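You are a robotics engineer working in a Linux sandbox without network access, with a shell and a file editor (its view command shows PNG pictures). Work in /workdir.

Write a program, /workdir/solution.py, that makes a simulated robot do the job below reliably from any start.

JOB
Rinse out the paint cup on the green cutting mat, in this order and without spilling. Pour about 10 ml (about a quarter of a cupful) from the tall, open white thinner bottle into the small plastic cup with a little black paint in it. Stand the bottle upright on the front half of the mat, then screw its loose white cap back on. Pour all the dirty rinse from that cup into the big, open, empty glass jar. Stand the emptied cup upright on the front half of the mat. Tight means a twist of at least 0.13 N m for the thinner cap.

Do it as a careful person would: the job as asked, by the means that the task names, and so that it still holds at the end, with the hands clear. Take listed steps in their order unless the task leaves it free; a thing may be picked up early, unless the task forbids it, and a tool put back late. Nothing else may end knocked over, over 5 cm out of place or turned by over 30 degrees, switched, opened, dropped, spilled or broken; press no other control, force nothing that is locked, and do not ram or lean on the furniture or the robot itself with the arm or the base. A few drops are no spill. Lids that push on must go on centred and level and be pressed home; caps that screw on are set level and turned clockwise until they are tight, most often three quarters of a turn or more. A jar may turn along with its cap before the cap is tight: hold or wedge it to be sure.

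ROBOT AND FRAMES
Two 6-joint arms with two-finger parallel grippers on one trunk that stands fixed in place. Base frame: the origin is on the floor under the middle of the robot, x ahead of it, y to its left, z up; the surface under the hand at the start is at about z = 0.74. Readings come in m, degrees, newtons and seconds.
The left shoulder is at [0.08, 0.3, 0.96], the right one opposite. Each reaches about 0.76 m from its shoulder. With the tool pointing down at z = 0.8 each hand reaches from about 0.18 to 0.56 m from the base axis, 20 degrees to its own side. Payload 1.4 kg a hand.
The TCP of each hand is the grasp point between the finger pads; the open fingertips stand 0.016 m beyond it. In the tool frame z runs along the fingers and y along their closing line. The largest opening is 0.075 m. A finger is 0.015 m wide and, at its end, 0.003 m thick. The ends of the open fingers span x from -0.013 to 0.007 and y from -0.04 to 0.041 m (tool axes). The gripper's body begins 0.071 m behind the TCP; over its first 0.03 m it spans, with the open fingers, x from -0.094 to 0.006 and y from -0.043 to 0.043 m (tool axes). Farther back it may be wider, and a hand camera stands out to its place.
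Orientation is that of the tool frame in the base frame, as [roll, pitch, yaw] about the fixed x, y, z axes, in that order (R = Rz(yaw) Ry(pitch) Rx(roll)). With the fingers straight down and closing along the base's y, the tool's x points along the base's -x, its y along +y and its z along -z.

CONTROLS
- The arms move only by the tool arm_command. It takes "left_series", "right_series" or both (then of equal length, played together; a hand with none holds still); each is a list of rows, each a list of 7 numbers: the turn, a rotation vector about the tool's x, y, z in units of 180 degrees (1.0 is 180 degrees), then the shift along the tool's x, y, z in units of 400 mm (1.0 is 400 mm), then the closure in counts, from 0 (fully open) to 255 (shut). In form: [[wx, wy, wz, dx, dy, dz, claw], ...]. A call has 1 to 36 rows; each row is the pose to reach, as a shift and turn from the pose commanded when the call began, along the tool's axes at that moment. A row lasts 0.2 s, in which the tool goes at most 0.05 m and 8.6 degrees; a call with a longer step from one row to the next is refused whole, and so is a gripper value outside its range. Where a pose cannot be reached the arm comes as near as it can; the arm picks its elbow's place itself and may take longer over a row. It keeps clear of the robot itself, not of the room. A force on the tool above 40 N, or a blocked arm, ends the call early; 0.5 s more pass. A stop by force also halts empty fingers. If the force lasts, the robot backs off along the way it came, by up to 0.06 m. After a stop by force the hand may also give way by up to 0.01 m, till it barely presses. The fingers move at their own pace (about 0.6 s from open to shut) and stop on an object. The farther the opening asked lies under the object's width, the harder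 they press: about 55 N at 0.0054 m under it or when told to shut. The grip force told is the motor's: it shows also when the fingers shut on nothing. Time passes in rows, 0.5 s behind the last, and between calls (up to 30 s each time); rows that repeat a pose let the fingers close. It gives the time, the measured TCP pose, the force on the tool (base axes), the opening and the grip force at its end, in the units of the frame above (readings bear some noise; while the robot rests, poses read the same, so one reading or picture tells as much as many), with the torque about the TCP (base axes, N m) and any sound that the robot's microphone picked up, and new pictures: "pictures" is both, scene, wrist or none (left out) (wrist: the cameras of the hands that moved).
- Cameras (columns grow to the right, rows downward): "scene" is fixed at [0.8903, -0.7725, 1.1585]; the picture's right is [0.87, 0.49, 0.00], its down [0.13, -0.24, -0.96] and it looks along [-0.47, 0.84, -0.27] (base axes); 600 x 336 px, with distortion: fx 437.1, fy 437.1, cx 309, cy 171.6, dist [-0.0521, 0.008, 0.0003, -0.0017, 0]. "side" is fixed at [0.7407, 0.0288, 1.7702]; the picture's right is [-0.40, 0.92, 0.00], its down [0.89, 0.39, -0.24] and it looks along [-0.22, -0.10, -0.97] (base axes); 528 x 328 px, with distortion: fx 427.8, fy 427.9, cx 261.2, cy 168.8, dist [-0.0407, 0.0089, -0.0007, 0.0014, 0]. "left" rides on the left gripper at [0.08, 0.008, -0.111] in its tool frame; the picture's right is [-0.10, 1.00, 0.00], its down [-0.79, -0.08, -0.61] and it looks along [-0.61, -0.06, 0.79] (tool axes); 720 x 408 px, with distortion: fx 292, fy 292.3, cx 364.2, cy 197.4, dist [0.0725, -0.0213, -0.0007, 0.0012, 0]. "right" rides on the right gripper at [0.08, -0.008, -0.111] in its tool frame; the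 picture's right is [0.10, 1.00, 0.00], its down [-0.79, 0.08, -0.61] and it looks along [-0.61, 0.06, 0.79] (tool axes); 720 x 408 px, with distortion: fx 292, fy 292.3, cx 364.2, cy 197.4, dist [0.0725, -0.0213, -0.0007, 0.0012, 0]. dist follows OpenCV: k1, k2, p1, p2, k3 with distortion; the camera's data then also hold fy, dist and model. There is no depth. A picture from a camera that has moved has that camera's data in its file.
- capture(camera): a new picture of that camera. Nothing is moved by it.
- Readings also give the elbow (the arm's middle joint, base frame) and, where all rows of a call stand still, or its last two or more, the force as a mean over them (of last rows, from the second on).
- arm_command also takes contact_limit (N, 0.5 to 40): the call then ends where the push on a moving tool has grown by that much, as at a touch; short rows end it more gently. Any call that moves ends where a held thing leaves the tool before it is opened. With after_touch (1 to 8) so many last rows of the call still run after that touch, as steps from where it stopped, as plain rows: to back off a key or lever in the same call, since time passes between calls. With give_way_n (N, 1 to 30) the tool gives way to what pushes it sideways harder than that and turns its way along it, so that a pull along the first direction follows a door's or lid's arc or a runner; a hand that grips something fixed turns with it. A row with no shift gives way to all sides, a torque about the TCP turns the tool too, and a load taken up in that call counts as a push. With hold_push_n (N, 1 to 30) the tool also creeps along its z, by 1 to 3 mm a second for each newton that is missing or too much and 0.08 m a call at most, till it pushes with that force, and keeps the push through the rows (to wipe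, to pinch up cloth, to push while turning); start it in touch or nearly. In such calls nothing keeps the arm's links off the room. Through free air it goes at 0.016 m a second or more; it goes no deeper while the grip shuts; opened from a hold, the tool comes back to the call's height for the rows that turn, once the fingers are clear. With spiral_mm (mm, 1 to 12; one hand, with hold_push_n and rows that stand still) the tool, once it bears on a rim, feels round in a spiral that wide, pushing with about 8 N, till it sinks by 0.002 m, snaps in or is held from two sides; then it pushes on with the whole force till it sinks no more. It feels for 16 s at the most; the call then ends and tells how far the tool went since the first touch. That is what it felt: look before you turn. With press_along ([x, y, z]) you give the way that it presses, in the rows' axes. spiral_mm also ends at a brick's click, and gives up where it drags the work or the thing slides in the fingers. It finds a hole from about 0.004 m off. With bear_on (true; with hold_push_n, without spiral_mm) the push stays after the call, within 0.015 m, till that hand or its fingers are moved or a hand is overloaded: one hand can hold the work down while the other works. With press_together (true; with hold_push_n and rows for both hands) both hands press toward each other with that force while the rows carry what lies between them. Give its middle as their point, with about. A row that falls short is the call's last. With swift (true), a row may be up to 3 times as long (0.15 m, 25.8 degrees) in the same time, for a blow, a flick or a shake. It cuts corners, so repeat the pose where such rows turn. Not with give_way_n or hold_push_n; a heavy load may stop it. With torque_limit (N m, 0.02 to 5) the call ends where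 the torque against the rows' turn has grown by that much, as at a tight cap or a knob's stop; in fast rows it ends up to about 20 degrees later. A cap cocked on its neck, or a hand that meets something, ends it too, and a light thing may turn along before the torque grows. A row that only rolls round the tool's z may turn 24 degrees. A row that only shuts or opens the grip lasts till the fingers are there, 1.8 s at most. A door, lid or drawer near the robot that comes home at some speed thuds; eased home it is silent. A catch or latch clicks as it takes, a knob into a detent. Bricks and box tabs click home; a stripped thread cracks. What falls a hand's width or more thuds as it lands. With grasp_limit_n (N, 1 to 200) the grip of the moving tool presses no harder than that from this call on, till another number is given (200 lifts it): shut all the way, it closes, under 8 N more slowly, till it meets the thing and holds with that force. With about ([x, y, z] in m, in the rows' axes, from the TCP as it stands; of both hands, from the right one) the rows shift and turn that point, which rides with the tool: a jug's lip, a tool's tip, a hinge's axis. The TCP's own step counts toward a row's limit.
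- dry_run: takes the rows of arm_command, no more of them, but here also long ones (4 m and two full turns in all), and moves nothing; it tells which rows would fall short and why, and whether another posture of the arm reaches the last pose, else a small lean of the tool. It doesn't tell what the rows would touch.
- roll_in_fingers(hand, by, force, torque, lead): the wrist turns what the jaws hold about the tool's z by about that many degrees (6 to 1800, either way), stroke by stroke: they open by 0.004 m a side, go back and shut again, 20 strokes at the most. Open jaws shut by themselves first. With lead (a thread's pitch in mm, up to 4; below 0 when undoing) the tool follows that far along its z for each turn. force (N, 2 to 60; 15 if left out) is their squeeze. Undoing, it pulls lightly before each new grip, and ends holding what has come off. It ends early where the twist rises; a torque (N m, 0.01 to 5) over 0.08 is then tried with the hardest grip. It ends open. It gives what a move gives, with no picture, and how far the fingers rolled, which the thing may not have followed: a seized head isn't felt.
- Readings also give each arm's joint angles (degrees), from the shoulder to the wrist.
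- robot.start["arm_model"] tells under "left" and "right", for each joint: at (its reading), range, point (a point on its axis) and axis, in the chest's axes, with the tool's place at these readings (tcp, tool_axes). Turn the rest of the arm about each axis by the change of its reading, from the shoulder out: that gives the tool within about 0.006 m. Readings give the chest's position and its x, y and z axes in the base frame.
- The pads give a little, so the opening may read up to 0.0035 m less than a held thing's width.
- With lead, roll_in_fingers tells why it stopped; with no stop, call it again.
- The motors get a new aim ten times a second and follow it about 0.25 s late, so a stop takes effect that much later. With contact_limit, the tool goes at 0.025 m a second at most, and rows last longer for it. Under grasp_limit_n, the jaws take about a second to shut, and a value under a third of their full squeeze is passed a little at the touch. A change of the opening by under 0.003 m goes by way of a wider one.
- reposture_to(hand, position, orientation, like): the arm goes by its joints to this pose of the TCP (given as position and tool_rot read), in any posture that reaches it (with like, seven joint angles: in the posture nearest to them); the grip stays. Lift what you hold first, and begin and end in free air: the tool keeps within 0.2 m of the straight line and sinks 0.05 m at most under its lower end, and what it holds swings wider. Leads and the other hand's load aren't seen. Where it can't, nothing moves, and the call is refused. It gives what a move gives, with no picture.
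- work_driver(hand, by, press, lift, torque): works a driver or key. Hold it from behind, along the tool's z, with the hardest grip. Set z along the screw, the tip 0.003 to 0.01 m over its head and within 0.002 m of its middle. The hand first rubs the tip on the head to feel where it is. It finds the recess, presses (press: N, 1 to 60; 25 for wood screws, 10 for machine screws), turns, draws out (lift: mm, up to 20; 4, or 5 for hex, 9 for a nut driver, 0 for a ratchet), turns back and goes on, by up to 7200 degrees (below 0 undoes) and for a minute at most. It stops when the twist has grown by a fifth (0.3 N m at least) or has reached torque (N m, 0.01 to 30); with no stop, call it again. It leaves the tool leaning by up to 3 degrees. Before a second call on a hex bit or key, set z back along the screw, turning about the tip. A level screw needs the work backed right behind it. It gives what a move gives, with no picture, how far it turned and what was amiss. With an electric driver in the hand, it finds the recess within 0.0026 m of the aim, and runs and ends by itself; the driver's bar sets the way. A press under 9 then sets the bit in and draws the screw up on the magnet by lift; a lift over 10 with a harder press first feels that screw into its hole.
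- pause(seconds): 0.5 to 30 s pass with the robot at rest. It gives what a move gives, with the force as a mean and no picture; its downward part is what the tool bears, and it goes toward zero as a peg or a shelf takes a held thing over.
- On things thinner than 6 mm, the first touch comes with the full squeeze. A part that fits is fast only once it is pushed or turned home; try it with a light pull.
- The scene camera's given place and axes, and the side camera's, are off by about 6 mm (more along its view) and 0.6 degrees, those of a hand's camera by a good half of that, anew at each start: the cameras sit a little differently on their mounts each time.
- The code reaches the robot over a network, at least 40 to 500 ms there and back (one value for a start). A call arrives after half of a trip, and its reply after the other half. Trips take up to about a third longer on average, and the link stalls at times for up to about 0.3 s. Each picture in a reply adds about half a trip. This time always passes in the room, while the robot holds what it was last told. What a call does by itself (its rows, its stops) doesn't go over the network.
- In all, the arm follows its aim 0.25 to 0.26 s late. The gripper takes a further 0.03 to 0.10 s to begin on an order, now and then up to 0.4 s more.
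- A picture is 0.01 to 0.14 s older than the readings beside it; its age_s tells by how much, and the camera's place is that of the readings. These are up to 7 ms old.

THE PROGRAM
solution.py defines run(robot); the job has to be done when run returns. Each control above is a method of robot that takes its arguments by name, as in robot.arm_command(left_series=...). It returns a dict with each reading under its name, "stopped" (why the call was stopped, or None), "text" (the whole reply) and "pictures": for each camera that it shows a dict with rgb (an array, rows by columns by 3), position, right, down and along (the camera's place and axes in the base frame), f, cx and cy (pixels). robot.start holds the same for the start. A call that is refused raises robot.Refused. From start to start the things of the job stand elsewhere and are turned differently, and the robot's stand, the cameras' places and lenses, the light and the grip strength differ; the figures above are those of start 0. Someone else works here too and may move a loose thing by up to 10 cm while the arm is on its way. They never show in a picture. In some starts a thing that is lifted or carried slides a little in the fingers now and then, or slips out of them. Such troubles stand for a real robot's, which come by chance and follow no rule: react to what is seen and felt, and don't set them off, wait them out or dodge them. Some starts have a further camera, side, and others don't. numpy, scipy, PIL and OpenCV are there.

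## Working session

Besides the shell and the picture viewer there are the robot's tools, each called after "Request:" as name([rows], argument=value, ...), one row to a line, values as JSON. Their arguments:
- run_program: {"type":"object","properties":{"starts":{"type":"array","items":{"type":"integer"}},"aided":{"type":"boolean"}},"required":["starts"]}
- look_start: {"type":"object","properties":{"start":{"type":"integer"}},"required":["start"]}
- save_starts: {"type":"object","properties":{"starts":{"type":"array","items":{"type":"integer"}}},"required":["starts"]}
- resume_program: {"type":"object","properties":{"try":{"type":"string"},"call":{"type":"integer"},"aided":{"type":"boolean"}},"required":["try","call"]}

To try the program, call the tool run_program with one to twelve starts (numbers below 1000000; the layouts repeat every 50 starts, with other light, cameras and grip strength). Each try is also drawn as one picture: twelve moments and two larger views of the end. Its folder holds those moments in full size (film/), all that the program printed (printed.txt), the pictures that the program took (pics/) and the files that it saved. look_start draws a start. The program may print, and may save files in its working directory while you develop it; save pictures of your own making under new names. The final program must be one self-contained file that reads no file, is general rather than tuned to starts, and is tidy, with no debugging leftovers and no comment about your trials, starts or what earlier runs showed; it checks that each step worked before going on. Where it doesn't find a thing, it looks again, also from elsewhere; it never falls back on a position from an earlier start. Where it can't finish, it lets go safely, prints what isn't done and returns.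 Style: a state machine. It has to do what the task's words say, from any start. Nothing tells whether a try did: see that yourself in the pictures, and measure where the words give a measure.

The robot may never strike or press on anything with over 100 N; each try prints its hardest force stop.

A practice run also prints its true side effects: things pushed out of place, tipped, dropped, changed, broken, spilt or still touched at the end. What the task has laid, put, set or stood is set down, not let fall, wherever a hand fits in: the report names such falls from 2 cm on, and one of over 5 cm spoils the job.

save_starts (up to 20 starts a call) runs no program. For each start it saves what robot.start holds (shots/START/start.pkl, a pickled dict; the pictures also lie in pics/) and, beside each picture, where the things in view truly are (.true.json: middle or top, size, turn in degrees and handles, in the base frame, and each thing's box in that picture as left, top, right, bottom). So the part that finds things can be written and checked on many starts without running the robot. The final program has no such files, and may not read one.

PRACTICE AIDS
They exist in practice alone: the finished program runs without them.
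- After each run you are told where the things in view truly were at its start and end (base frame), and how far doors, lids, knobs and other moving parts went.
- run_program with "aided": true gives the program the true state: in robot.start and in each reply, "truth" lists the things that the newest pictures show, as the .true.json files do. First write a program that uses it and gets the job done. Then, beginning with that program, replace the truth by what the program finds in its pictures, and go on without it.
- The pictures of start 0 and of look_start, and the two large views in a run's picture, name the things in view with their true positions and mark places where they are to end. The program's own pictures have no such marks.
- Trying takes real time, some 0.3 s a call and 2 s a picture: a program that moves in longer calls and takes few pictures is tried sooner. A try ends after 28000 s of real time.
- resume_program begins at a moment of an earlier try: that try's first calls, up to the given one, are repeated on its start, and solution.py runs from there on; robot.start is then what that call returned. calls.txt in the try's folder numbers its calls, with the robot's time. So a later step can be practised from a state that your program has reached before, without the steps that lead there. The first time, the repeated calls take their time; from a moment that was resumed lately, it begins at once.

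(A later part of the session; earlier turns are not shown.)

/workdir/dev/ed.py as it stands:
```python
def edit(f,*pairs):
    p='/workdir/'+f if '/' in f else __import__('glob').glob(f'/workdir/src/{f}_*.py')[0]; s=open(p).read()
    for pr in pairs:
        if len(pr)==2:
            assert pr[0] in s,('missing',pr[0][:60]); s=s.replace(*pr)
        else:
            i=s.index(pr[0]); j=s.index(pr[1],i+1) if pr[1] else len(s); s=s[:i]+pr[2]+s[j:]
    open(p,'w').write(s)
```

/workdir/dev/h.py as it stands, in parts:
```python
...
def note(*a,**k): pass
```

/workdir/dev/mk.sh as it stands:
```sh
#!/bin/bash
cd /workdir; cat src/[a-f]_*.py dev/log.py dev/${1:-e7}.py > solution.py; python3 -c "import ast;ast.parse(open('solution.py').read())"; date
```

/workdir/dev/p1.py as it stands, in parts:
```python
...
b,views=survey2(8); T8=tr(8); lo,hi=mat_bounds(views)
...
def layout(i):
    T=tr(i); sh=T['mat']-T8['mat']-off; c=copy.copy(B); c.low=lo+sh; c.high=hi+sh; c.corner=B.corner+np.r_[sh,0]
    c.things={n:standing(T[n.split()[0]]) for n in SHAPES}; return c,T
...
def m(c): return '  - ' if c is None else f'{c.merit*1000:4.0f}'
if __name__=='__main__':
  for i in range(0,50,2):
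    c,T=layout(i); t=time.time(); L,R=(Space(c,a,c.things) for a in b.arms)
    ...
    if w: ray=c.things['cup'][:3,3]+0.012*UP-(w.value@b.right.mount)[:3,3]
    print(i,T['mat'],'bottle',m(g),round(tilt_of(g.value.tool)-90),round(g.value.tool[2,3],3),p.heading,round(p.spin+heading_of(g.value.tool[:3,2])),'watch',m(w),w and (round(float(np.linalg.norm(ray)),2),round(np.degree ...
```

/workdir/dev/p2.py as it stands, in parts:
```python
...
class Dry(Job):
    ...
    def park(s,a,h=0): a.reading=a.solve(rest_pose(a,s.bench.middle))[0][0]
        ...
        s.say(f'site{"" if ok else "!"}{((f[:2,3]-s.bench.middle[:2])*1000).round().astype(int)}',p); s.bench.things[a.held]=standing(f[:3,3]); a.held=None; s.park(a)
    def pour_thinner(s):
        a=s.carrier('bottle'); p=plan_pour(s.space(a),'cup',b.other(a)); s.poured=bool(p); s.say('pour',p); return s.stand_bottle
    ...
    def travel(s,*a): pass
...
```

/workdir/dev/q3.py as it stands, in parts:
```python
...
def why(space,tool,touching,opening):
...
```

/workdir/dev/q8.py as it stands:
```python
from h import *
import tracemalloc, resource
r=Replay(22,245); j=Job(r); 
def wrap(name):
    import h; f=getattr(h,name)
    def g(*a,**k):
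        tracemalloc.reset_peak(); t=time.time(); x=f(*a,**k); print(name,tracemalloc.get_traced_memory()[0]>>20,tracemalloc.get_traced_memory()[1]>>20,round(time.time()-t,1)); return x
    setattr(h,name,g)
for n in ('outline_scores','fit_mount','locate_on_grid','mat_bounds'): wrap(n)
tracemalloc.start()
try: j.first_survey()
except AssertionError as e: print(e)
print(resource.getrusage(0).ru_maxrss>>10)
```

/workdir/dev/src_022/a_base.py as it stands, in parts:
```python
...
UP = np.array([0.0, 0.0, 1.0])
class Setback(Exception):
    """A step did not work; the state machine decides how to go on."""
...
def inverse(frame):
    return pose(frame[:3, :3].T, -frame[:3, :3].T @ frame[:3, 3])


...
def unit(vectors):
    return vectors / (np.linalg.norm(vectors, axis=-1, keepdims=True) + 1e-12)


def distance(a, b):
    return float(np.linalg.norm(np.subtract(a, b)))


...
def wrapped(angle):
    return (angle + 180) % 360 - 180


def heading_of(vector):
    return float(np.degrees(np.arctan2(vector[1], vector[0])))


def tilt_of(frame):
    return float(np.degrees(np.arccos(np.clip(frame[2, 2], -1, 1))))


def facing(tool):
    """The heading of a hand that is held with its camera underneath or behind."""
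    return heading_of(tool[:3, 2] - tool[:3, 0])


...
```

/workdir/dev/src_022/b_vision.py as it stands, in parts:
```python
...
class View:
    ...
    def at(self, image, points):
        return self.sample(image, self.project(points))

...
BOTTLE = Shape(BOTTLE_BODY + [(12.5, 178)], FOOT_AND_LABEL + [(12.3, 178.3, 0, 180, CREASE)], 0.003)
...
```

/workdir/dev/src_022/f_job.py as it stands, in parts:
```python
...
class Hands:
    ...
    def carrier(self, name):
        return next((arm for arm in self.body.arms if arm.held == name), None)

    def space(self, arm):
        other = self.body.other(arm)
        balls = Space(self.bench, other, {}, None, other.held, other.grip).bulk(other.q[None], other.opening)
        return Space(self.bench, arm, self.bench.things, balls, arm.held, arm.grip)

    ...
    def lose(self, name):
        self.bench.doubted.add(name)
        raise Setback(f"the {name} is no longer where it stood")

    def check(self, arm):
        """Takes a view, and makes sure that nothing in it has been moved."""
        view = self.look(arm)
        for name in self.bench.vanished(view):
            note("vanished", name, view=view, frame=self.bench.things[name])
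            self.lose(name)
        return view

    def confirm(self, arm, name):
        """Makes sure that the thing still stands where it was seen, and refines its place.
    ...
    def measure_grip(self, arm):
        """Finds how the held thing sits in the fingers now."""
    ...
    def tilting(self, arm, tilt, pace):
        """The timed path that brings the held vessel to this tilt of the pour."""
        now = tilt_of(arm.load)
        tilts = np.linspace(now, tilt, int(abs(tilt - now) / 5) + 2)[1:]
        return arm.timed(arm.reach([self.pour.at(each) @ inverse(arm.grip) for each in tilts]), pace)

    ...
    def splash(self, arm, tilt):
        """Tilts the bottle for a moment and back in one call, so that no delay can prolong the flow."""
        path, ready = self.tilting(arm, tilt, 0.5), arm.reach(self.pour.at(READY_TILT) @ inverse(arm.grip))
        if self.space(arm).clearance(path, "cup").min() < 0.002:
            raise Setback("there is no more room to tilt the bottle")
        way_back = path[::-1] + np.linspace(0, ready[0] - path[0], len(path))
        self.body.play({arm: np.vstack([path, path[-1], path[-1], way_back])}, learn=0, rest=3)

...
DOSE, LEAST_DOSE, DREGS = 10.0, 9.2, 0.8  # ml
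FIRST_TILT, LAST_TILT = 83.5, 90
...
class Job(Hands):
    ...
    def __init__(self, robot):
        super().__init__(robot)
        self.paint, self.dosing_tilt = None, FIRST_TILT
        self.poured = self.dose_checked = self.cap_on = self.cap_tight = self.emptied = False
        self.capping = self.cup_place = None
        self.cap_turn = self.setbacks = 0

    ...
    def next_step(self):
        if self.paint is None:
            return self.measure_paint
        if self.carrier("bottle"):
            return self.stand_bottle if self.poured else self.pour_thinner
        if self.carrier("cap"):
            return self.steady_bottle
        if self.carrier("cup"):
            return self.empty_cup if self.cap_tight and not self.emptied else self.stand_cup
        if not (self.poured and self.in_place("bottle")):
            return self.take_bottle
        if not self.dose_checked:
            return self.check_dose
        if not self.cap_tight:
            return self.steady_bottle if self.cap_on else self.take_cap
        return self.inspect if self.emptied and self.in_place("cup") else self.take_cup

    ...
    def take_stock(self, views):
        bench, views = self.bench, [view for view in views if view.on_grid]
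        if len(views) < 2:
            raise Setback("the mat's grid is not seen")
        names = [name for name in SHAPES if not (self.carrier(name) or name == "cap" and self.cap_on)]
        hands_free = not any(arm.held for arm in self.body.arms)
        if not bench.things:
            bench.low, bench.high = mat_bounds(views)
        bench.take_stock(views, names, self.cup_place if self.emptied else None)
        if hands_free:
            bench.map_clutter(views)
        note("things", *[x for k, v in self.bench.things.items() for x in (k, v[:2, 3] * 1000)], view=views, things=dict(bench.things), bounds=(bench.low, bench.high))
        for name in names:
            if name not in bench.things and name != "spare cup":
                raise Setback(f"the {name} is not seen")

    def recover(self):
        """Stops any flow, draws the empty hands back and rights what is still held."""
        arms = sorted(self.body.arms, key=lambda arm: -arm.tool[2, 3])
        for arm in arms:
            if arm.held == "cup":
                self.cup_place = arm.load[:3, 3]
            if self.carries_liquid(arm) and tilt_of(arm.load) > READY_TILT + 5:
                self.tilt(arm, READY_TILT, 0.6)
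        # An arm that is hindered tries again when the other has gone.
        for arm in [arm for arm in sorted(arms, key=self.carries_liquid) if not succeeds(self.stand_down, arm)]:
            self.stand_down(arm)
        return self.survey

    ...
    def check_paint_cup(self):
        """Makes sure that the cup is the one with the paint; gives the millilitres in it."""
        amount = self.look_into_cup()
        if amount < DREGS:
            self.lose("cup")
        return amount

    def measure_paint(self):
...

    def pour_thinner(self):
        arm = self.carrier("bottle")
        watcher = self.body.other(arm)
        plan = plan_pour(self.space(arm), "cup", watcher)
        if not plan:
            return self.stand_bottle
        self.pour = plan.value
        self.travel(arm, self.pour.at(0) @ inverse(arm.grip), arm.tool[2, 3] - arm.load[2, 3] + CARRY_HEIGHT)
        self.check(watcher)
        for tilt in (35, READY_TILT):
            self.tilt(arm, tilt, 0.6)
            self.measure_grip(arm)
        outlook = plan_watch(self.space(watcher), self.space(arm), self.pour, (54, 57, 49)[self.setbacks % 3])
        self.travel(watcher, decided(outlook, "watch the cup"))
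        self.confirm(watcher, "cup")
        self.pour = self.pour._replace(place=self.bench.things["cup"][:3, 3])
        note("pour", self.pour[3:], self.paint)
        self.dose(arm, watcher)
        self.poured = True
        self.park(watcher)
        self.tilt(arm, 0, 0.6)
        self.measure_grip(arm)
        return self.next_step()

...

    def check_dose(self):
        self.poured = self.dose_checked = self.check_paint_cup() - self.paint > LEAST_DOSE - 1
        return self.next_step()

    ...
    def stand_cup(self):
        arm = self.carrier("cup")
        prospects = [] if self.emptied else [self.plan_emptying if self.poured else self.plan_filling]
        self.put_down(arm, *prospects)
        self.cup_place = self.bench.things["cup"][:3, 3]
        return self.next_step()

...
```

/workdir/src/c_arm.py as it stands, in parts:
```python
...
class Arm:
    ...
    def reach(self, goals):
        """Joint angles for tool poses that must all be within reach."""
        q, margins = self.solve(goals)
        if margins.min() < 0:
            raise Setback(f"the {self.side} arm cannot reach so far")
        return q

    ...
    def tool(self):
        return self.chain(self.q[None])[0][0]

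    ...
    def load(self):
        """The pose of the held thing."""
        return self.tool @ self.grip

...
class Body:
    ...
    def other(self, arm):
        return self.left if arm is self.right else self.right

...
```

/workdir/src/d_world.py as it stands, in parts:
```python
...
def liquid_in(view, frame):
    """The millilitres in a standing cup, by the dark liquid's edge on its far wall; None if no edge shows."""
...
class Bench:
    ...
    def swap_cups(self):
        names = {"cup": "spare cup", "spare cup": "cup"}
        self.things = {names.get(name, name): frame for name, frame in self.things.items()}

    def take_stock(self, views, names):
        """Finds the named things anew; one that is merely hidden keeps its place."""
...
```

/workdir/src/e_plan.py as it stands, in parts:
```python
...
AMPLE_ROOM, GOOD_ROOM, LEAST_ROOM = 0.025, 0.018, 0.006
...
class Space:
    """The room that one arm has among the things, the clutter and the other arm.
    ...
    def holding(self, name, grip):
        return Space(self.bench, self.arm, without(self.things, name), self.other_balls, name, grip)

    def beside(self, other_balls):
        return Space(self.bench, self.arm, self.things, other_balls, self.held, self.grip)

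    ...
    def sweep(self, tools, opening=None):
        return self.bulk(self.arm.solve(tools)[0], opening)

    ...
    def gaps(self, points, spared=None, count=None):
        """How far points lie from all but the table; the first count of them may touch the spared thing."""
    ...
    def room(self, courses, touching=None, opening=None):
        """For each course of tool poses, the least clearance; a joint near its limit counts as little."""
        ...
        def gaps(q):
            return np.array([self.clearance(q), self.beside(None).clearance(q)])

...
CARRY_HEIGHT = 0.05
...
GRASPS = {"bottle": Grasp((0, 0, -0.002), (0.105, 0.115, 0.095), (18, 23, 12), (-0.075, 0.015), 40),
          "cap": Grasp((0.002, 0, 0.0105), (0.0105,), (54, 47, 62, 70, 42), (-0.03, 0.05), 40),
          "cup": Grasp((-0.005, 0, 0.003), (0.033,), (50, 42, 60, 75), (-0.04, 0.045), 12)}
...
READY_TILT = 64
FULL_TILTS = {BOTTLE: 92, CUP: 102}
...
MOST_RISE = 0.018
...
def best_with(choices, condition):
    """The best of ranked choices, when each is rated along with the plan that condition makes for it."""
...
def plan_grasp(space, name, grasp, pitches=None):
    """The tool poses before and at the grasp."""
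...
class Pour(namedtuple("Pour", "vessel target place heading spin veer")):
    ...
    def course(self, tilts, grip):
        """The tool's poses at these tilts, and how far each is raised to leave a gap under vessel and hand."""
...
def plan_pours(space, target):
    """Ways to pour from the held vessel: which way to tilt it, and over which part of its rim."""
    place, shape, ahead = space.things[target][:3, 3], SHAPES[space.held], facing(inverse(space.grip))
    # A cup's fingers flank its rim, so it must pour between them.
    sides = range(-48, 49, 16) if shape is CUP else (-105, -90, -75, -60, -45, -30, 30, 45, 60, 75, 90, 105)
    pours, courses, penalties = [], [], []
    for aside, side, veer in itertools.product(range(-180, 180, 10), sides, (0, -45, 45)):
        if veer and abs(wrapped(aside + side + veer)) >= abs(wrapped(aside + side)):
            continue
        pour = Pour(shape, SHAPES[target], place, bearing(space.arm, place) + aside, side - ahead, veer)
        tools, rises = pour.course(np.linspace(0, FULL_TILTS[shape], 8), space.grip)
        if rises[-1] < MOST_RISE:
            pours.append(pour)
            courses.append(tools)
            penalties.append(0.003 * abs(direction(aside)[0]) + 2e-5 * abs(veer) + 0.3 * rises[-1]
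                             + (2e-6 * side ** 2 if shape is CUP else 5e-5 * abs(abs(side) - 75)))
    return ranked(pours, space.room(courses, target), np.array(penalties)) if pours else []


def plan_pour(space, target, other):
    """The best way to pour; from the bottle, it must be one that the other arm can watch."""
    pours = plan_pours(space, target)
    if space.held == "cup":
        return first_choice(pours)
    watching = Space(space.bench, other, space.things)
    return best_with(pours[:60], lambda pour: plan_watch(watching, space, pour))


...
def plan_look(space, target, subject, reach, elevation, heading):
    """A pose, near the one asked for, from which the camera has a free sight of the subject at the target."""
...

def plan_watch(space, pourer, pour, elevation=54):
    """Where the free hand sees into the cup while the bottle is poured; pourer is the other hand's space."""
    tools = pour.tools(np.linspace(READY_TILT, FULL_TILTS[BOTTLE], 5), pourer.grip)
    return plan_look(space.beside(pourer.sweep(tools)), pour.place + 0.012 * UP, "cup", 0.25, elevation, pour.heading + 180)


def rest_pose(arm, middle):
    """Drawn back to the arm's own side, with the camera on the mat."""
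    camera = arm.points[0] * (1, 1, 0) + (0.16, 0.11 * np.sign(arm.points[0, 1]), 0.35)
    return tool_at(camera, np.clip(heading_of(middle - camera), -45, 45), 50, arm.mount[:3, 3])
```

```bash
cd /workdir/dev; cat > x.py <<'EOF'
from ed import edit
edit('e',
('def plan_watch','def rest_pose','''def plan_watch(space, pourer, pour, elevation=54):
    """Where the free hand sees into the cup while the bottle is poured; pourer is the other hand's space."""
    centres, radii = pourer.sweep(pour.tools(np.linspace(READY_TILT, FULL_TILTS[BOTTLE], 5), pourer.grip))
    return plan_look(space.beside((centres, 1.3 * radii)), pour.place + 0.012 * UP, "cup", 0.25, elevation, pour.heading + 180)


'''))
edit('f',
('arm.reach([self.pour.at(each) @ inverse(arm.grip) for each in tilts])','arm.reach(self.pour.tools(tilts, arm.grip))'),
('arm.reach(self.pour.at(READY_TILT) @ inverse(arm.grip))','arm.reach(self.pour.tools(READY_TILT, arm.grip))'),
('self.pour.at(0) @ inverse(arm.grip)','self.pour.tools(0, arm.grip)[0]'),
('self.capping = self.cup_place = None','self.capping = None'),
('self.stand_bottle if self.poured else self.pour_thinner','self.stand_bottle if self.poured else self.aim_bottle'),
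('bench.take_stock(views, names, self.cup_place if self.emptied else None)','bench.take_stock(views, names)'),
('''            if arm.held == "cup":
                self.cup_place = arm.load[:3, 3]
''',''),
('''        self.cup_place = self.bench.things["cup"][:3, 3]
''',''),
('''        if amount < DREGS:
            self.lose("cup")
''','''        if amount < DREGS:
            self.bench.swap_cups()
            raise Setback("there is no paint in that cup")
'''),
('    def pour_thinner(self):','    def check_dose','''    def aim_bottle(self):
        """Tilts the bottle over the cup, but not so far that it runs."""
        arm = self.carrier("bottle")
        plan = plan_pour(self.space(arm), "cup", self.body.other(arm))
        if not plan:
            return self.stand_bottle
        self.pour = plan.value
        self.travel(arm, self.pour.tools(0, arm.grip)[0], arm.tool[2, 3] - arm.load[2, 3] + CARRY_HEIGHT)
        self.check(self.body.other(arm))
        for tilt in (35, READY_TILT):
            self.tilt(arm, tilt, 0.6)
            self.measure_grip(arm)
        return self.watch_cup

    def watch_cup(self):
        """The free hand goes where it sees into the cup, provided that the pour still suits the grip."""
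        arm = self.carrier("bottle")
        watcher = self.body.other(arm)
        tools, rises = self.pour.course((READY_TILT, LAST_TILT), arm.grip)
        outlook = plan_watch(self.space(watcher), self.space(arm), self.pour, (54, 57, 49)[self.setbacks % 3])
        note("pour", self.pour.heading, wrapped(self.pour.spin + facing(inverse(arm.grip))), tilt_of(inverse(arm.grip)) - 90, rises[-1] * 1000, self.paint)
        if not outlook or rises[-1] > 1.3 * MOST_RISE or self.space(arm).beside(None).room([tools], "cup")[0] < LEAST_ROOM / 2:
            return self.right_bottle
        self.travel(watcher, outlook.value)
        return self.pour_thinner

    def thinner_in_cup(self, watcher):
        view = self.confirm(watcher, "cup")
        self.pour = self.pour._replace(place=self.bench.things["cup"][:3, 3])
        amount = liquid_in(view, self.bench.things["cup"])
        note("level", amount, tilt_of(self.body.other(watcher).load), view=view, frame=self.bench.things["cup"], bottle=self.body.other(watcher).load)
        if amount is None:
            raise Setback("the level in the cup is not seen")
        return amount - self.paint

    def pour_thinner(self):
        """Pours splash by splash, sizing each by what the last one brought into the cup."""
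        arm = self.carrier("bottle")
        watcher, grip = self.body.other(arm), arm.grip
        self.dosing_tilt = max(FIRST_TILT, self.dosing_tilt - 0.7)
        amount = max(0, self.thinner_in_cup(watcher))
        while amount < LEAST_DOSE:
            if self.dosing_tilt > LAST_TILT:
                raise Setback("no thinner is seen running into the cup")
            self.measure_grip(arm)
            if distance(grip[:3, 2], arm.grip[:3, 2]) > np.radians(2.5):
                return self.watch_cup
            note("splash", self.dosing_tilt, 0)
            self.splash(arm, self.dosing_tilt)
            gain = self.thinner_in_cup(watcher) - amount
            if gain < -2.5:
                raise Setback("the level in the cup is not clear")
            amount = max(0, amount + gain)
            # The flow grows with the square of the tilt beyond its onset, which rises as the bottle empties.
            gain, wanted = max(gain, 0), np.clip(DOSE - amount, 0, 1.5)
            self.dosing_tilt += (0.4 if amount < 1 else 0.25) * (np.sqrt(wanted) - np.sqrt(gain)) + 0.065 * gain
        self.poured = True
        return self.right_bottle

    def right_bottle(self):
        arm = self.carrier("bottle")
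        self.park(self.body.other(arm))
        self.tilt(arm, 0, 0.6)
        self.measure_grip(arm)
        return self.next_step()

'''))
edit('dev/p2.py',('def pour_thinner','def aim_bottle'))
EOF
python3 x.py; cat > lv.sh <<'EOF'
#!/bin/bash
for d in /workdir/runs/$1_start*; do echo -n "${d##*_}: "; grep -E " (level|pour|splash|left) " $d/log.txt | grep -v SETBACK | awk '{ if ($3=="level") printf "%.1f ", $4; else if ($3=="left") printf "L%.1f ", $4; else if ($3=="splash") printf "[%.1f]",$4; else printf "|h%.0f s%.0f p%.0f r%.0f| ", $4, $5, $6, $7}'; echo; done
EOF
python3 p1.py | cut -c1-150 | tail -25; python3 q8.py | tail -3
```

```text
Still running in the background as job /tmp/bash_jobs.1000/7ea712a11fd3 (pid 7767).
```

```bash
kill -- -$(cat /tmp/bash_jobs.1000/7ea712a11fd3/pid); cd /workdir/dev; cat > x.py <<'EOF'
from q3 import *
for i in (0,4,20):
  c,T=layout(i); L=Space(c,b.left,c.things)
  for pitch in (18,12):
    g=plan_grasp(L,'bottle',GRASPS['bottle'],[pitch])
    if not g: print(i,pitch,'no grasp'); continue
    H=L.holding('bottle',inverse(g.value.tool)@c.things['bottle']); t=time.time(); P=plan_pours(H,'cup'); print(i,pitch,m(g),len(P),round(time.time()-t,1))
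    for p in P[:6]:
        t=time.time(); w=plan_watch(Space(c,b.right,H.things),H,p.value)
        print('   ',m(p),round(p.value.heading),round(wrapped(p.value.spin+facing(inverse(H.grip)))),p.value.veer,m(w),round(time.time()-t,1),[why(H,x,'cup',None).split(',')[0] for x in p.value.tools([0,64,92],H.grip)])
EOF
timeout 300 python3 x.py
```

```text
0 18   18 66 0.5
      24 -109 45 0    7 0.4 ['clutter/load 52', 'clutter/cam 46', 'clutter/finger 29']
      23 -119 45 0   10 0.4 ['limit[  3.  42.  86.   7.  26. -42.] 47', 'clutter/cam 42', 'clutter/finger 33']
      23 -109 30 0    7 0.4 ['limit[  2.  45.  78.  22.  22. -53.] 40', 'clutter/cam 46', 'clutter/finger 41']
      23 -109 45 45    7 0.4 ['clutter/load 44', 'clutter/cam 46', 'clutter/finger 29']
      22 -119 30 0    7 0.4 ['limit[  2.  62.  45.  65.  18. -81.] 32', 'clutter/cam 46', 'limit[ 21.  48.  91.   9. 106. -98.] 39']
      22 -99 30 0   -3 0.4 ['clutter/load 51', 'clutter/cam 51', 'clutter/finger 37']
0 12    9 66 0.5
      24 -109 60 0   13 0.4 ['clutter/load 52', 'clutter/cam 40', 'clutter/finger 26']
      24 -109 45 0    9 0.4 ['clutter/load 51', 'clutter/cam 37', 'clutter/finger 38']
      23 -119 60 0   13 0.4 ['clutter/load 53', 'clutter/cam 34', 'clutter/finger 32']
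      23 -119 45 0   13 0.4 ['limit[  2.  42.  92.  -9.  21. -33.] 38', 'clutter/cam 34', 'limit[ 18.  44. 106. -17.  96. -99.] 38']
      23 -99 45 0    7 0.4 ['clutter/load 50', 'clutter/cam 45', 'clutter/finger 32']
      23 -109 60 45   13 0.4 ['clutter/load 45', 'clutter/cam 40', 'clutter/finger 26']
4 18   20 76 0.5
      24 -112 45 0   15 0.4 ['clutter/load 50', 'clutter/cam 46', 'clutter/finger 30']
      23 -122 45 0   15 0.4 ['limit[  4.  36.  99.   3.  25. -45.] 45', 'clutter/cam 43', 'clutter/finger 34']
      23 -102 45 0   12 0.4 ['clutter/load 49', 'clutter/cam 53', 'clutter/finger 26']
      23 -112 30 0   11 0.4 ['limit[  4.  39.  92.  18.  21. -56.] 39', 'clutter/cam 47', 'clutter/finger 42']
      23 -112 45 45   15 0.4 ['clutter/load 43', 'clutter/cam 46', 'clutter/finger 30']
      22 -122 30 0   12 0.4 ['limit[  4.  51.  67.  58.  18. -85.] 32', 'clutter/cam 49', 'limit[ 23.  41. 104.   2. 105. -99.] 37']
4 12   17 83 0.5
      24 -112 45 0   16 0.4 ['clutter/load 50', 'clutter/cam 46', 'clutter/finger 34']
      23 -122 60 0   19 0.4 ['clutter/load 51', 'clutter/cam 43', 'clutter/finger 27']
      23 -122 45 0   16 0.4 ['limit[  3.  35. 104. -12.  20. -36.] 36', 'clutter/cam 44', 'limit[ 21.  39. 119. -24.  96. -99.] 38']
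      23 -102 45 0   13 0.4 ['clutter/load 49', 'clutter/cam 52', 'clutter/finger 30']
      23 -112 30 0   15 0.4 ['limit[  3.  38.  97.   5.  16. -48.] 28', 'clutter/cam 47', 'clutter/finger 48']
      23 -132 60 0   19 0.4 ['limit[  4.  34. 109. -23.  25. -27.] 46', 'clutter/cam 43', 'limit[  17.   44.  126.  -51.   81. -104.] 28']
20 18   24 79 0.5
      22 -87 45 0   12 0.4 ['clutter/load 56', 'clutter/load 32', 'clutter/load 31']
      22 23 -45 0   -  0.4 ['clutter/load 39', 'clutter/load 43', 'clutter/load 27']
      22 -77 45 0    8 0.4 ['clutter/load 55', 'clutter/load 35', 'clutter/load 31']
      21 13 -45 0   -  0.4 ['clutter/load 39', 'clutter/load 50', 'clutter/load 33']
      21 -67 45 0  -10 0.4 ['clutter/load 53', 'clutter/load 41', 'clutter/finger 29']
      21 -57 45 0   -  0.4 ['clutter/load 52', 'clutter/load 53', 'clutter/finger 27']
20 12   18 86 0.6
      23 -97 60 0   20 0.4 ['limit[ 18.  14. 148. -60.  72.  -4.] 54', 'clutter/cam 29', 'clutter/load 30']
      22 -87 60 0   19 0.4 ['limit[ 24.  13. 150. -61.  87.  -1.] 50', 'clutter/load 32', 'clutter/finger 30']
      22 -87 45 0   13 0.4 ['limit[ 16.  15. 147. -59.  65.  -6.] 55', 'clutter/load 32', 'clutter/load 31']
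      22 23 -60 0   -  0.4 ['clutter/load 38', 'clutter/load 42', 'clutter/finger 28']
      22 23 -45 0   -  0.4 ['clutter/load 38', 'clutter/load 42', 'clutter/load 27']
      22 -77 45 0   11 0.4 ['limit[ 21.  13. 150. -61.  80.  -2.] 50', 'clutter/load 34', 'clutter/load 31']
```

```bash
cd /workdir/dev; cat > x.py <<'EOF'
from q3 import *
def W(space,pourer,pour,f):
    centres, radii = pourer.sweep(pour.tools(np.linspace(READY_TILT, FULL_TILTS[BOTTLE], 5), pourer.grip))
    sp=space.beside((centres,radii*f))
    w=plan_look(sp, pour.place + 0.012 * UP, "cup", 0.25, 54, pour.heading + 180)
    if not w: return '-'
    ray=pour.place+0.012*UP-(w.value@b.right.mount)[:3,3]
    sight=np.linspace(pour.place+0.012*UP,(w.value@b.right.mount)[:3,3],30)[3:]
    return m(w),(round(float(np.linalg.norm(ray)),2),round(np.degrees(np.arcsin(-unit(ray)[2]))),round(wrapped(heading_of(ray)-pour.heading-180))),why(space.beside((centres,radii)),w.value,None,None),'sight',round(sp.gaps(sight,'cup').min()*1000)
for i in (0,4,20):
  c,T=layout(i); L=Space(c,b.left,c.things)
  for pitch in (18,):
    g=plan_grasp(L,'bottle',GRASPS['bottle'],[pitch])
    H=L.holding('bottle',inverse(g.value.tool)@c.things['bottle']); t=time.time(); P=plan_pours(H,'cup'); print(i,pitch,m(g),len(P),round(time.time()-t,1))
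    for p in [p for p in P if not p.value.veer][:12:2]:
        print('   ',m(p),round(p.value.heading),round(wrapped(p.value.spin+facing(inverse(H.grip)))),*W(Space(c,b.right,H.things),H,p.value,1),'||',*W(Space(c,b.right,H.things),H,p.value,1.3))
EOF
timeout 300 python3 x.py
```

```text
0 18   18 66 0.6
      24 -109 45    8 (0.38, 42, 0) limit[ 28.  46.  48.  60.  68. -37.] 52, other-13/finger 58 sight 37 ||    7 (0.38, 42, 0) limit[ 28.  46.  48.  60.  68. -37.] 52, other-13/finger 58 sight 32
      23 -109 30    8 (0.38, 42, 0) limit[ 28.  46.  48.  60.  68. -37.] 52, other-13/finger 61 sight 36 ||    7 (0.37, 42, 0) limit[ 29.  55.  34.  72.  74. -38.] 23, other-11/finger 47 sight 31
      22 -99 30    2 (0.38, 42, -15) other-11/finger 23, limit[ 31.  49.  45.  65.  76. -32.] 45 sight 28 ||   -3 (0.38, 42, -15) other-11/finger 38, limit[ 30.  41.  56.  54.  71. -31.] 69 sight 23
      22 -89 30    2 (0.37, 42, -15) limit[ 27.  53.  35.  69.  65. -44.] 25, other-13/finger 37 sight 28 ||   -3 (0.37, 42, -15) limit[ 27.  53.  35.  69.  65. -44.] 25, other-13/finger 37 sight 23
      21 -79 30   -8 (0.38, 42, -30) other-11/finger 17, limit[ 28.  46.  48.  60.  68. -37.] 52 sight 20 ||  -14 (0.38, 42, -30) other-11/finger 23, limit[ 30.  41.  55.  68.  59. -61.] 39 sight 15
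      21 -129 45   13 (0.29, 42, 0) other-37/finger 31, limit[34. 54. 48. 44. 95.  7.] 52 sight 34 ||   11 (0.33, 42, 0) limit[33. 55. 42. 58. 93.  7.] 40, other-13/finger 48 sight 32
4 18   20 76 0.5
      24 -112 45   16 (0.33, 48, 0) limit[32. 54. 37. 61. 85. -9.] 30, other-13/finger 37 sight 32 ||   15 (0.33, 48, 0) limit[32. 54. 37. 61. 85. -9.] 30, other-13/finger 37 sight 31
      23 -102 45   13 (0.38, 48, 0) limit[ 31.  50.  34.  75.  70. -43.] 24, other-13/finger 38 sight 33 ||   12 (0.38, 48, 0) limit[ 31.  50.  34.  75.  70. -43.] 24, other-13/finger 38 sight 31
      22 -122 30   15 (0.38, 48, 0) other-11/finger 34, limit[ 38.  43.  50.  69.  84. -19.] 39 sight 34 ||   12 (0.38, 48, 15) limit[ 32.  45.  45.  68.  72. -37.] 39, other-13/finger 64 sight 33
      22 -92 30    8 (0.38, 48, -15) other-11/finger 28, limit[ 32.  45.  45.  68.  72. -37.] 39 sight 29 ||    8 (0.38, 42, 0) limit[ 25.  51.  38.  74.  60. -58.] 27, other-13/finger 49 sight 37
      21 -112 60   18 (0.32, 48, 0) other-13/finger 26, limit[ 36.  48.  47.  60.  76. -29.] 50 sight 38 ||   17 (0.33, 48, 0) limit[32. 54. 37. 61. 85. -9.] 30, other-37/finger 67 sight 37
      21 -62 45 - || -
20 18   24 79 0.5
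      22 -87 45   16 (0.33, 48, 0) other-13/finger 24, limit[ 32.  52.  40.  64.  74. -33.] 37 sight 32 ||   12 (0.38, 48, 0) limit[ 28.  50.  35.  72.  72. -36.] 26, other-13/finger 48 sight 31
      22 -77 45   11 (0.33, 42, 0) limit[ 28.  55.  38.  63.  64. -45.] 33, other-13/finger 35 sight 35 ||    8 (0.33, 42, 0) limit[ 28.  55.  38.  63.  64. -45.] 33, other-13/finger 35 sight 35
      21 -67 45    3 (0.38, 42, -15) limit[ 25.  54.  35.  73.  72. -45.] 27, other-13/finger 36 sight 30 ||  -10 (0.38, 42, -15) limit[ 25.  54.  35.  73.  72. -45.] 27, other-13/finger 36 sight 17
      21 3 -45   -2 (0.29, 48, -60) limit[  37.   58.   42.   83.   82. -112.] 10, other-1347/finger 14 sight 27 ||   -2 (0.29, 48, -60) limit[  37.   58.   42.   83.   82. -112.] 10, other-1347/finger 14 sight 27
      21 -77 30    7 (0.38, 42, -15) other-11/finger 25, limit[ 29.  33.  70.  63.  69. -56.] 51 sight 35 ||    0 (0.44, 42, -15) limit[ 24.  29.  67.  72.  67. -62.] 32, other-13/finger 84 sight 31
      21 -47 45 - || -
```

```bash
cd /workdir/dev; cat > x.py <<'EOF'
from ed import edit
edit('e',
('+ 0.3 * rises[-1]','+ 0.1 * rises[-1]'),
('''    watching = Space(space.bench, other, space.things)
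    return best_with(pours[:60], lambda pour: plan_watch(watching, space, pour))''','''    watching, distinct = Space(space.bench, other, space.things), {}
    for choice in pours:
        distinct.setdefault((choice.value.heading, choice.value.spin), choice)
    return best_with(list(distinct.values())[:16], lambda pour: plan_watch(watching, space, pour))'''),
('5e-5 * abs(abs(side) - 75)','2e-6 * (abs(side) - 75) ** 2'))
edit('dev/p1.py',('range(0,50,2)','range(0,50,4)'),("round(p.spin+heading_of(g.value.tool[:3,2]))","round(wrapped(p.spin+heading_of(g.value.tool[:3,2])))"),("round(time.time()-t,1))","round(time.time()-t,1),flush=True)"),("p.heading,","round(p.heading),"))
EOF
python3 x.py; (timeout 500 python3 p1.py > /tmp/p1.txt 2>&1 &) ; timeout 200 python3 q8.py | tail -2; sleep 240; cut -c1-150 /tmp/p1.txt
```

```text
outline_scores 50 107 0.2
259
[0.31 0.31 0.32] [[-17. -18. 105.  72.  56. -55.]] [16.16480743]
[ 0.32 -0.32  0.32] [[-18. -18. 105.  69.  57. -50.]] [19.22564168]
0 [ 0.59 -0.1 ] bottle   16 18 0.114 -129 60 watch   16 (0.32, 48, 51) 27.2
4 [ 0.54 -0.1 ] bottle   20 18 0.104 -122 60 watch   20 (0.29, 48, 58) 3.9
8 [ 0.49 -0.1 ] bottle   18 18 0.114 -113 60 watch   18 (0.29, 48, 82) 2.2
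12 [ 0.54 -0.15] bottle   18 18 0.104 -121 60 watch   18 (0.29, 54, 59) 2.2
16 [ 0.54 -0.1 ] bottle   20 18 0.104 -136 60 watch   20 (0.29, 48, 44) 13.4
20 [ 0.49 -0.15] bottle   18 18 0.104 -97 60 watch   18 (0.29, 48, 83) 2.3
24 [ 0.49 -0.05] bottle   17 12 0.115 -104 60 watch   17 (0.33, 48, 76) 26.6
28 [ 0.49 -0.1 ] bottle   20 18 0.104 -126 60 watch   20 (0.29, 48, 54) 3.3
32 [ 0.54 -0.1 ] bottle   20 18 0.104 -136 60 watch   20 (0.29, 48, 44) 14.0
36 [ 0.59 -0.15] bottle   16 18 0.114 -133 60 watch   16 (0.32, 48, 47) 26.5
40 [ 0.54 -0.05] bottle   17 18 0.104 -126 60 watch   17 (0.32, 48, 54) 28.2
44 [ 0.49 -0.1 ] bottle   17 12 0.115 -100 60 watch   17 (0.33, 48, 80) 26.8
48 [ 0.54 -0.15] bottle   18 18 0.114 -127 60 watch   18 (0.29, 48, 68) 4.1
```

```bash
cd /workdir/dev; pkill -f p1.py; ./mk.sh
```

```text
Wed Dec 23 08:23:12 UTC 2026
```

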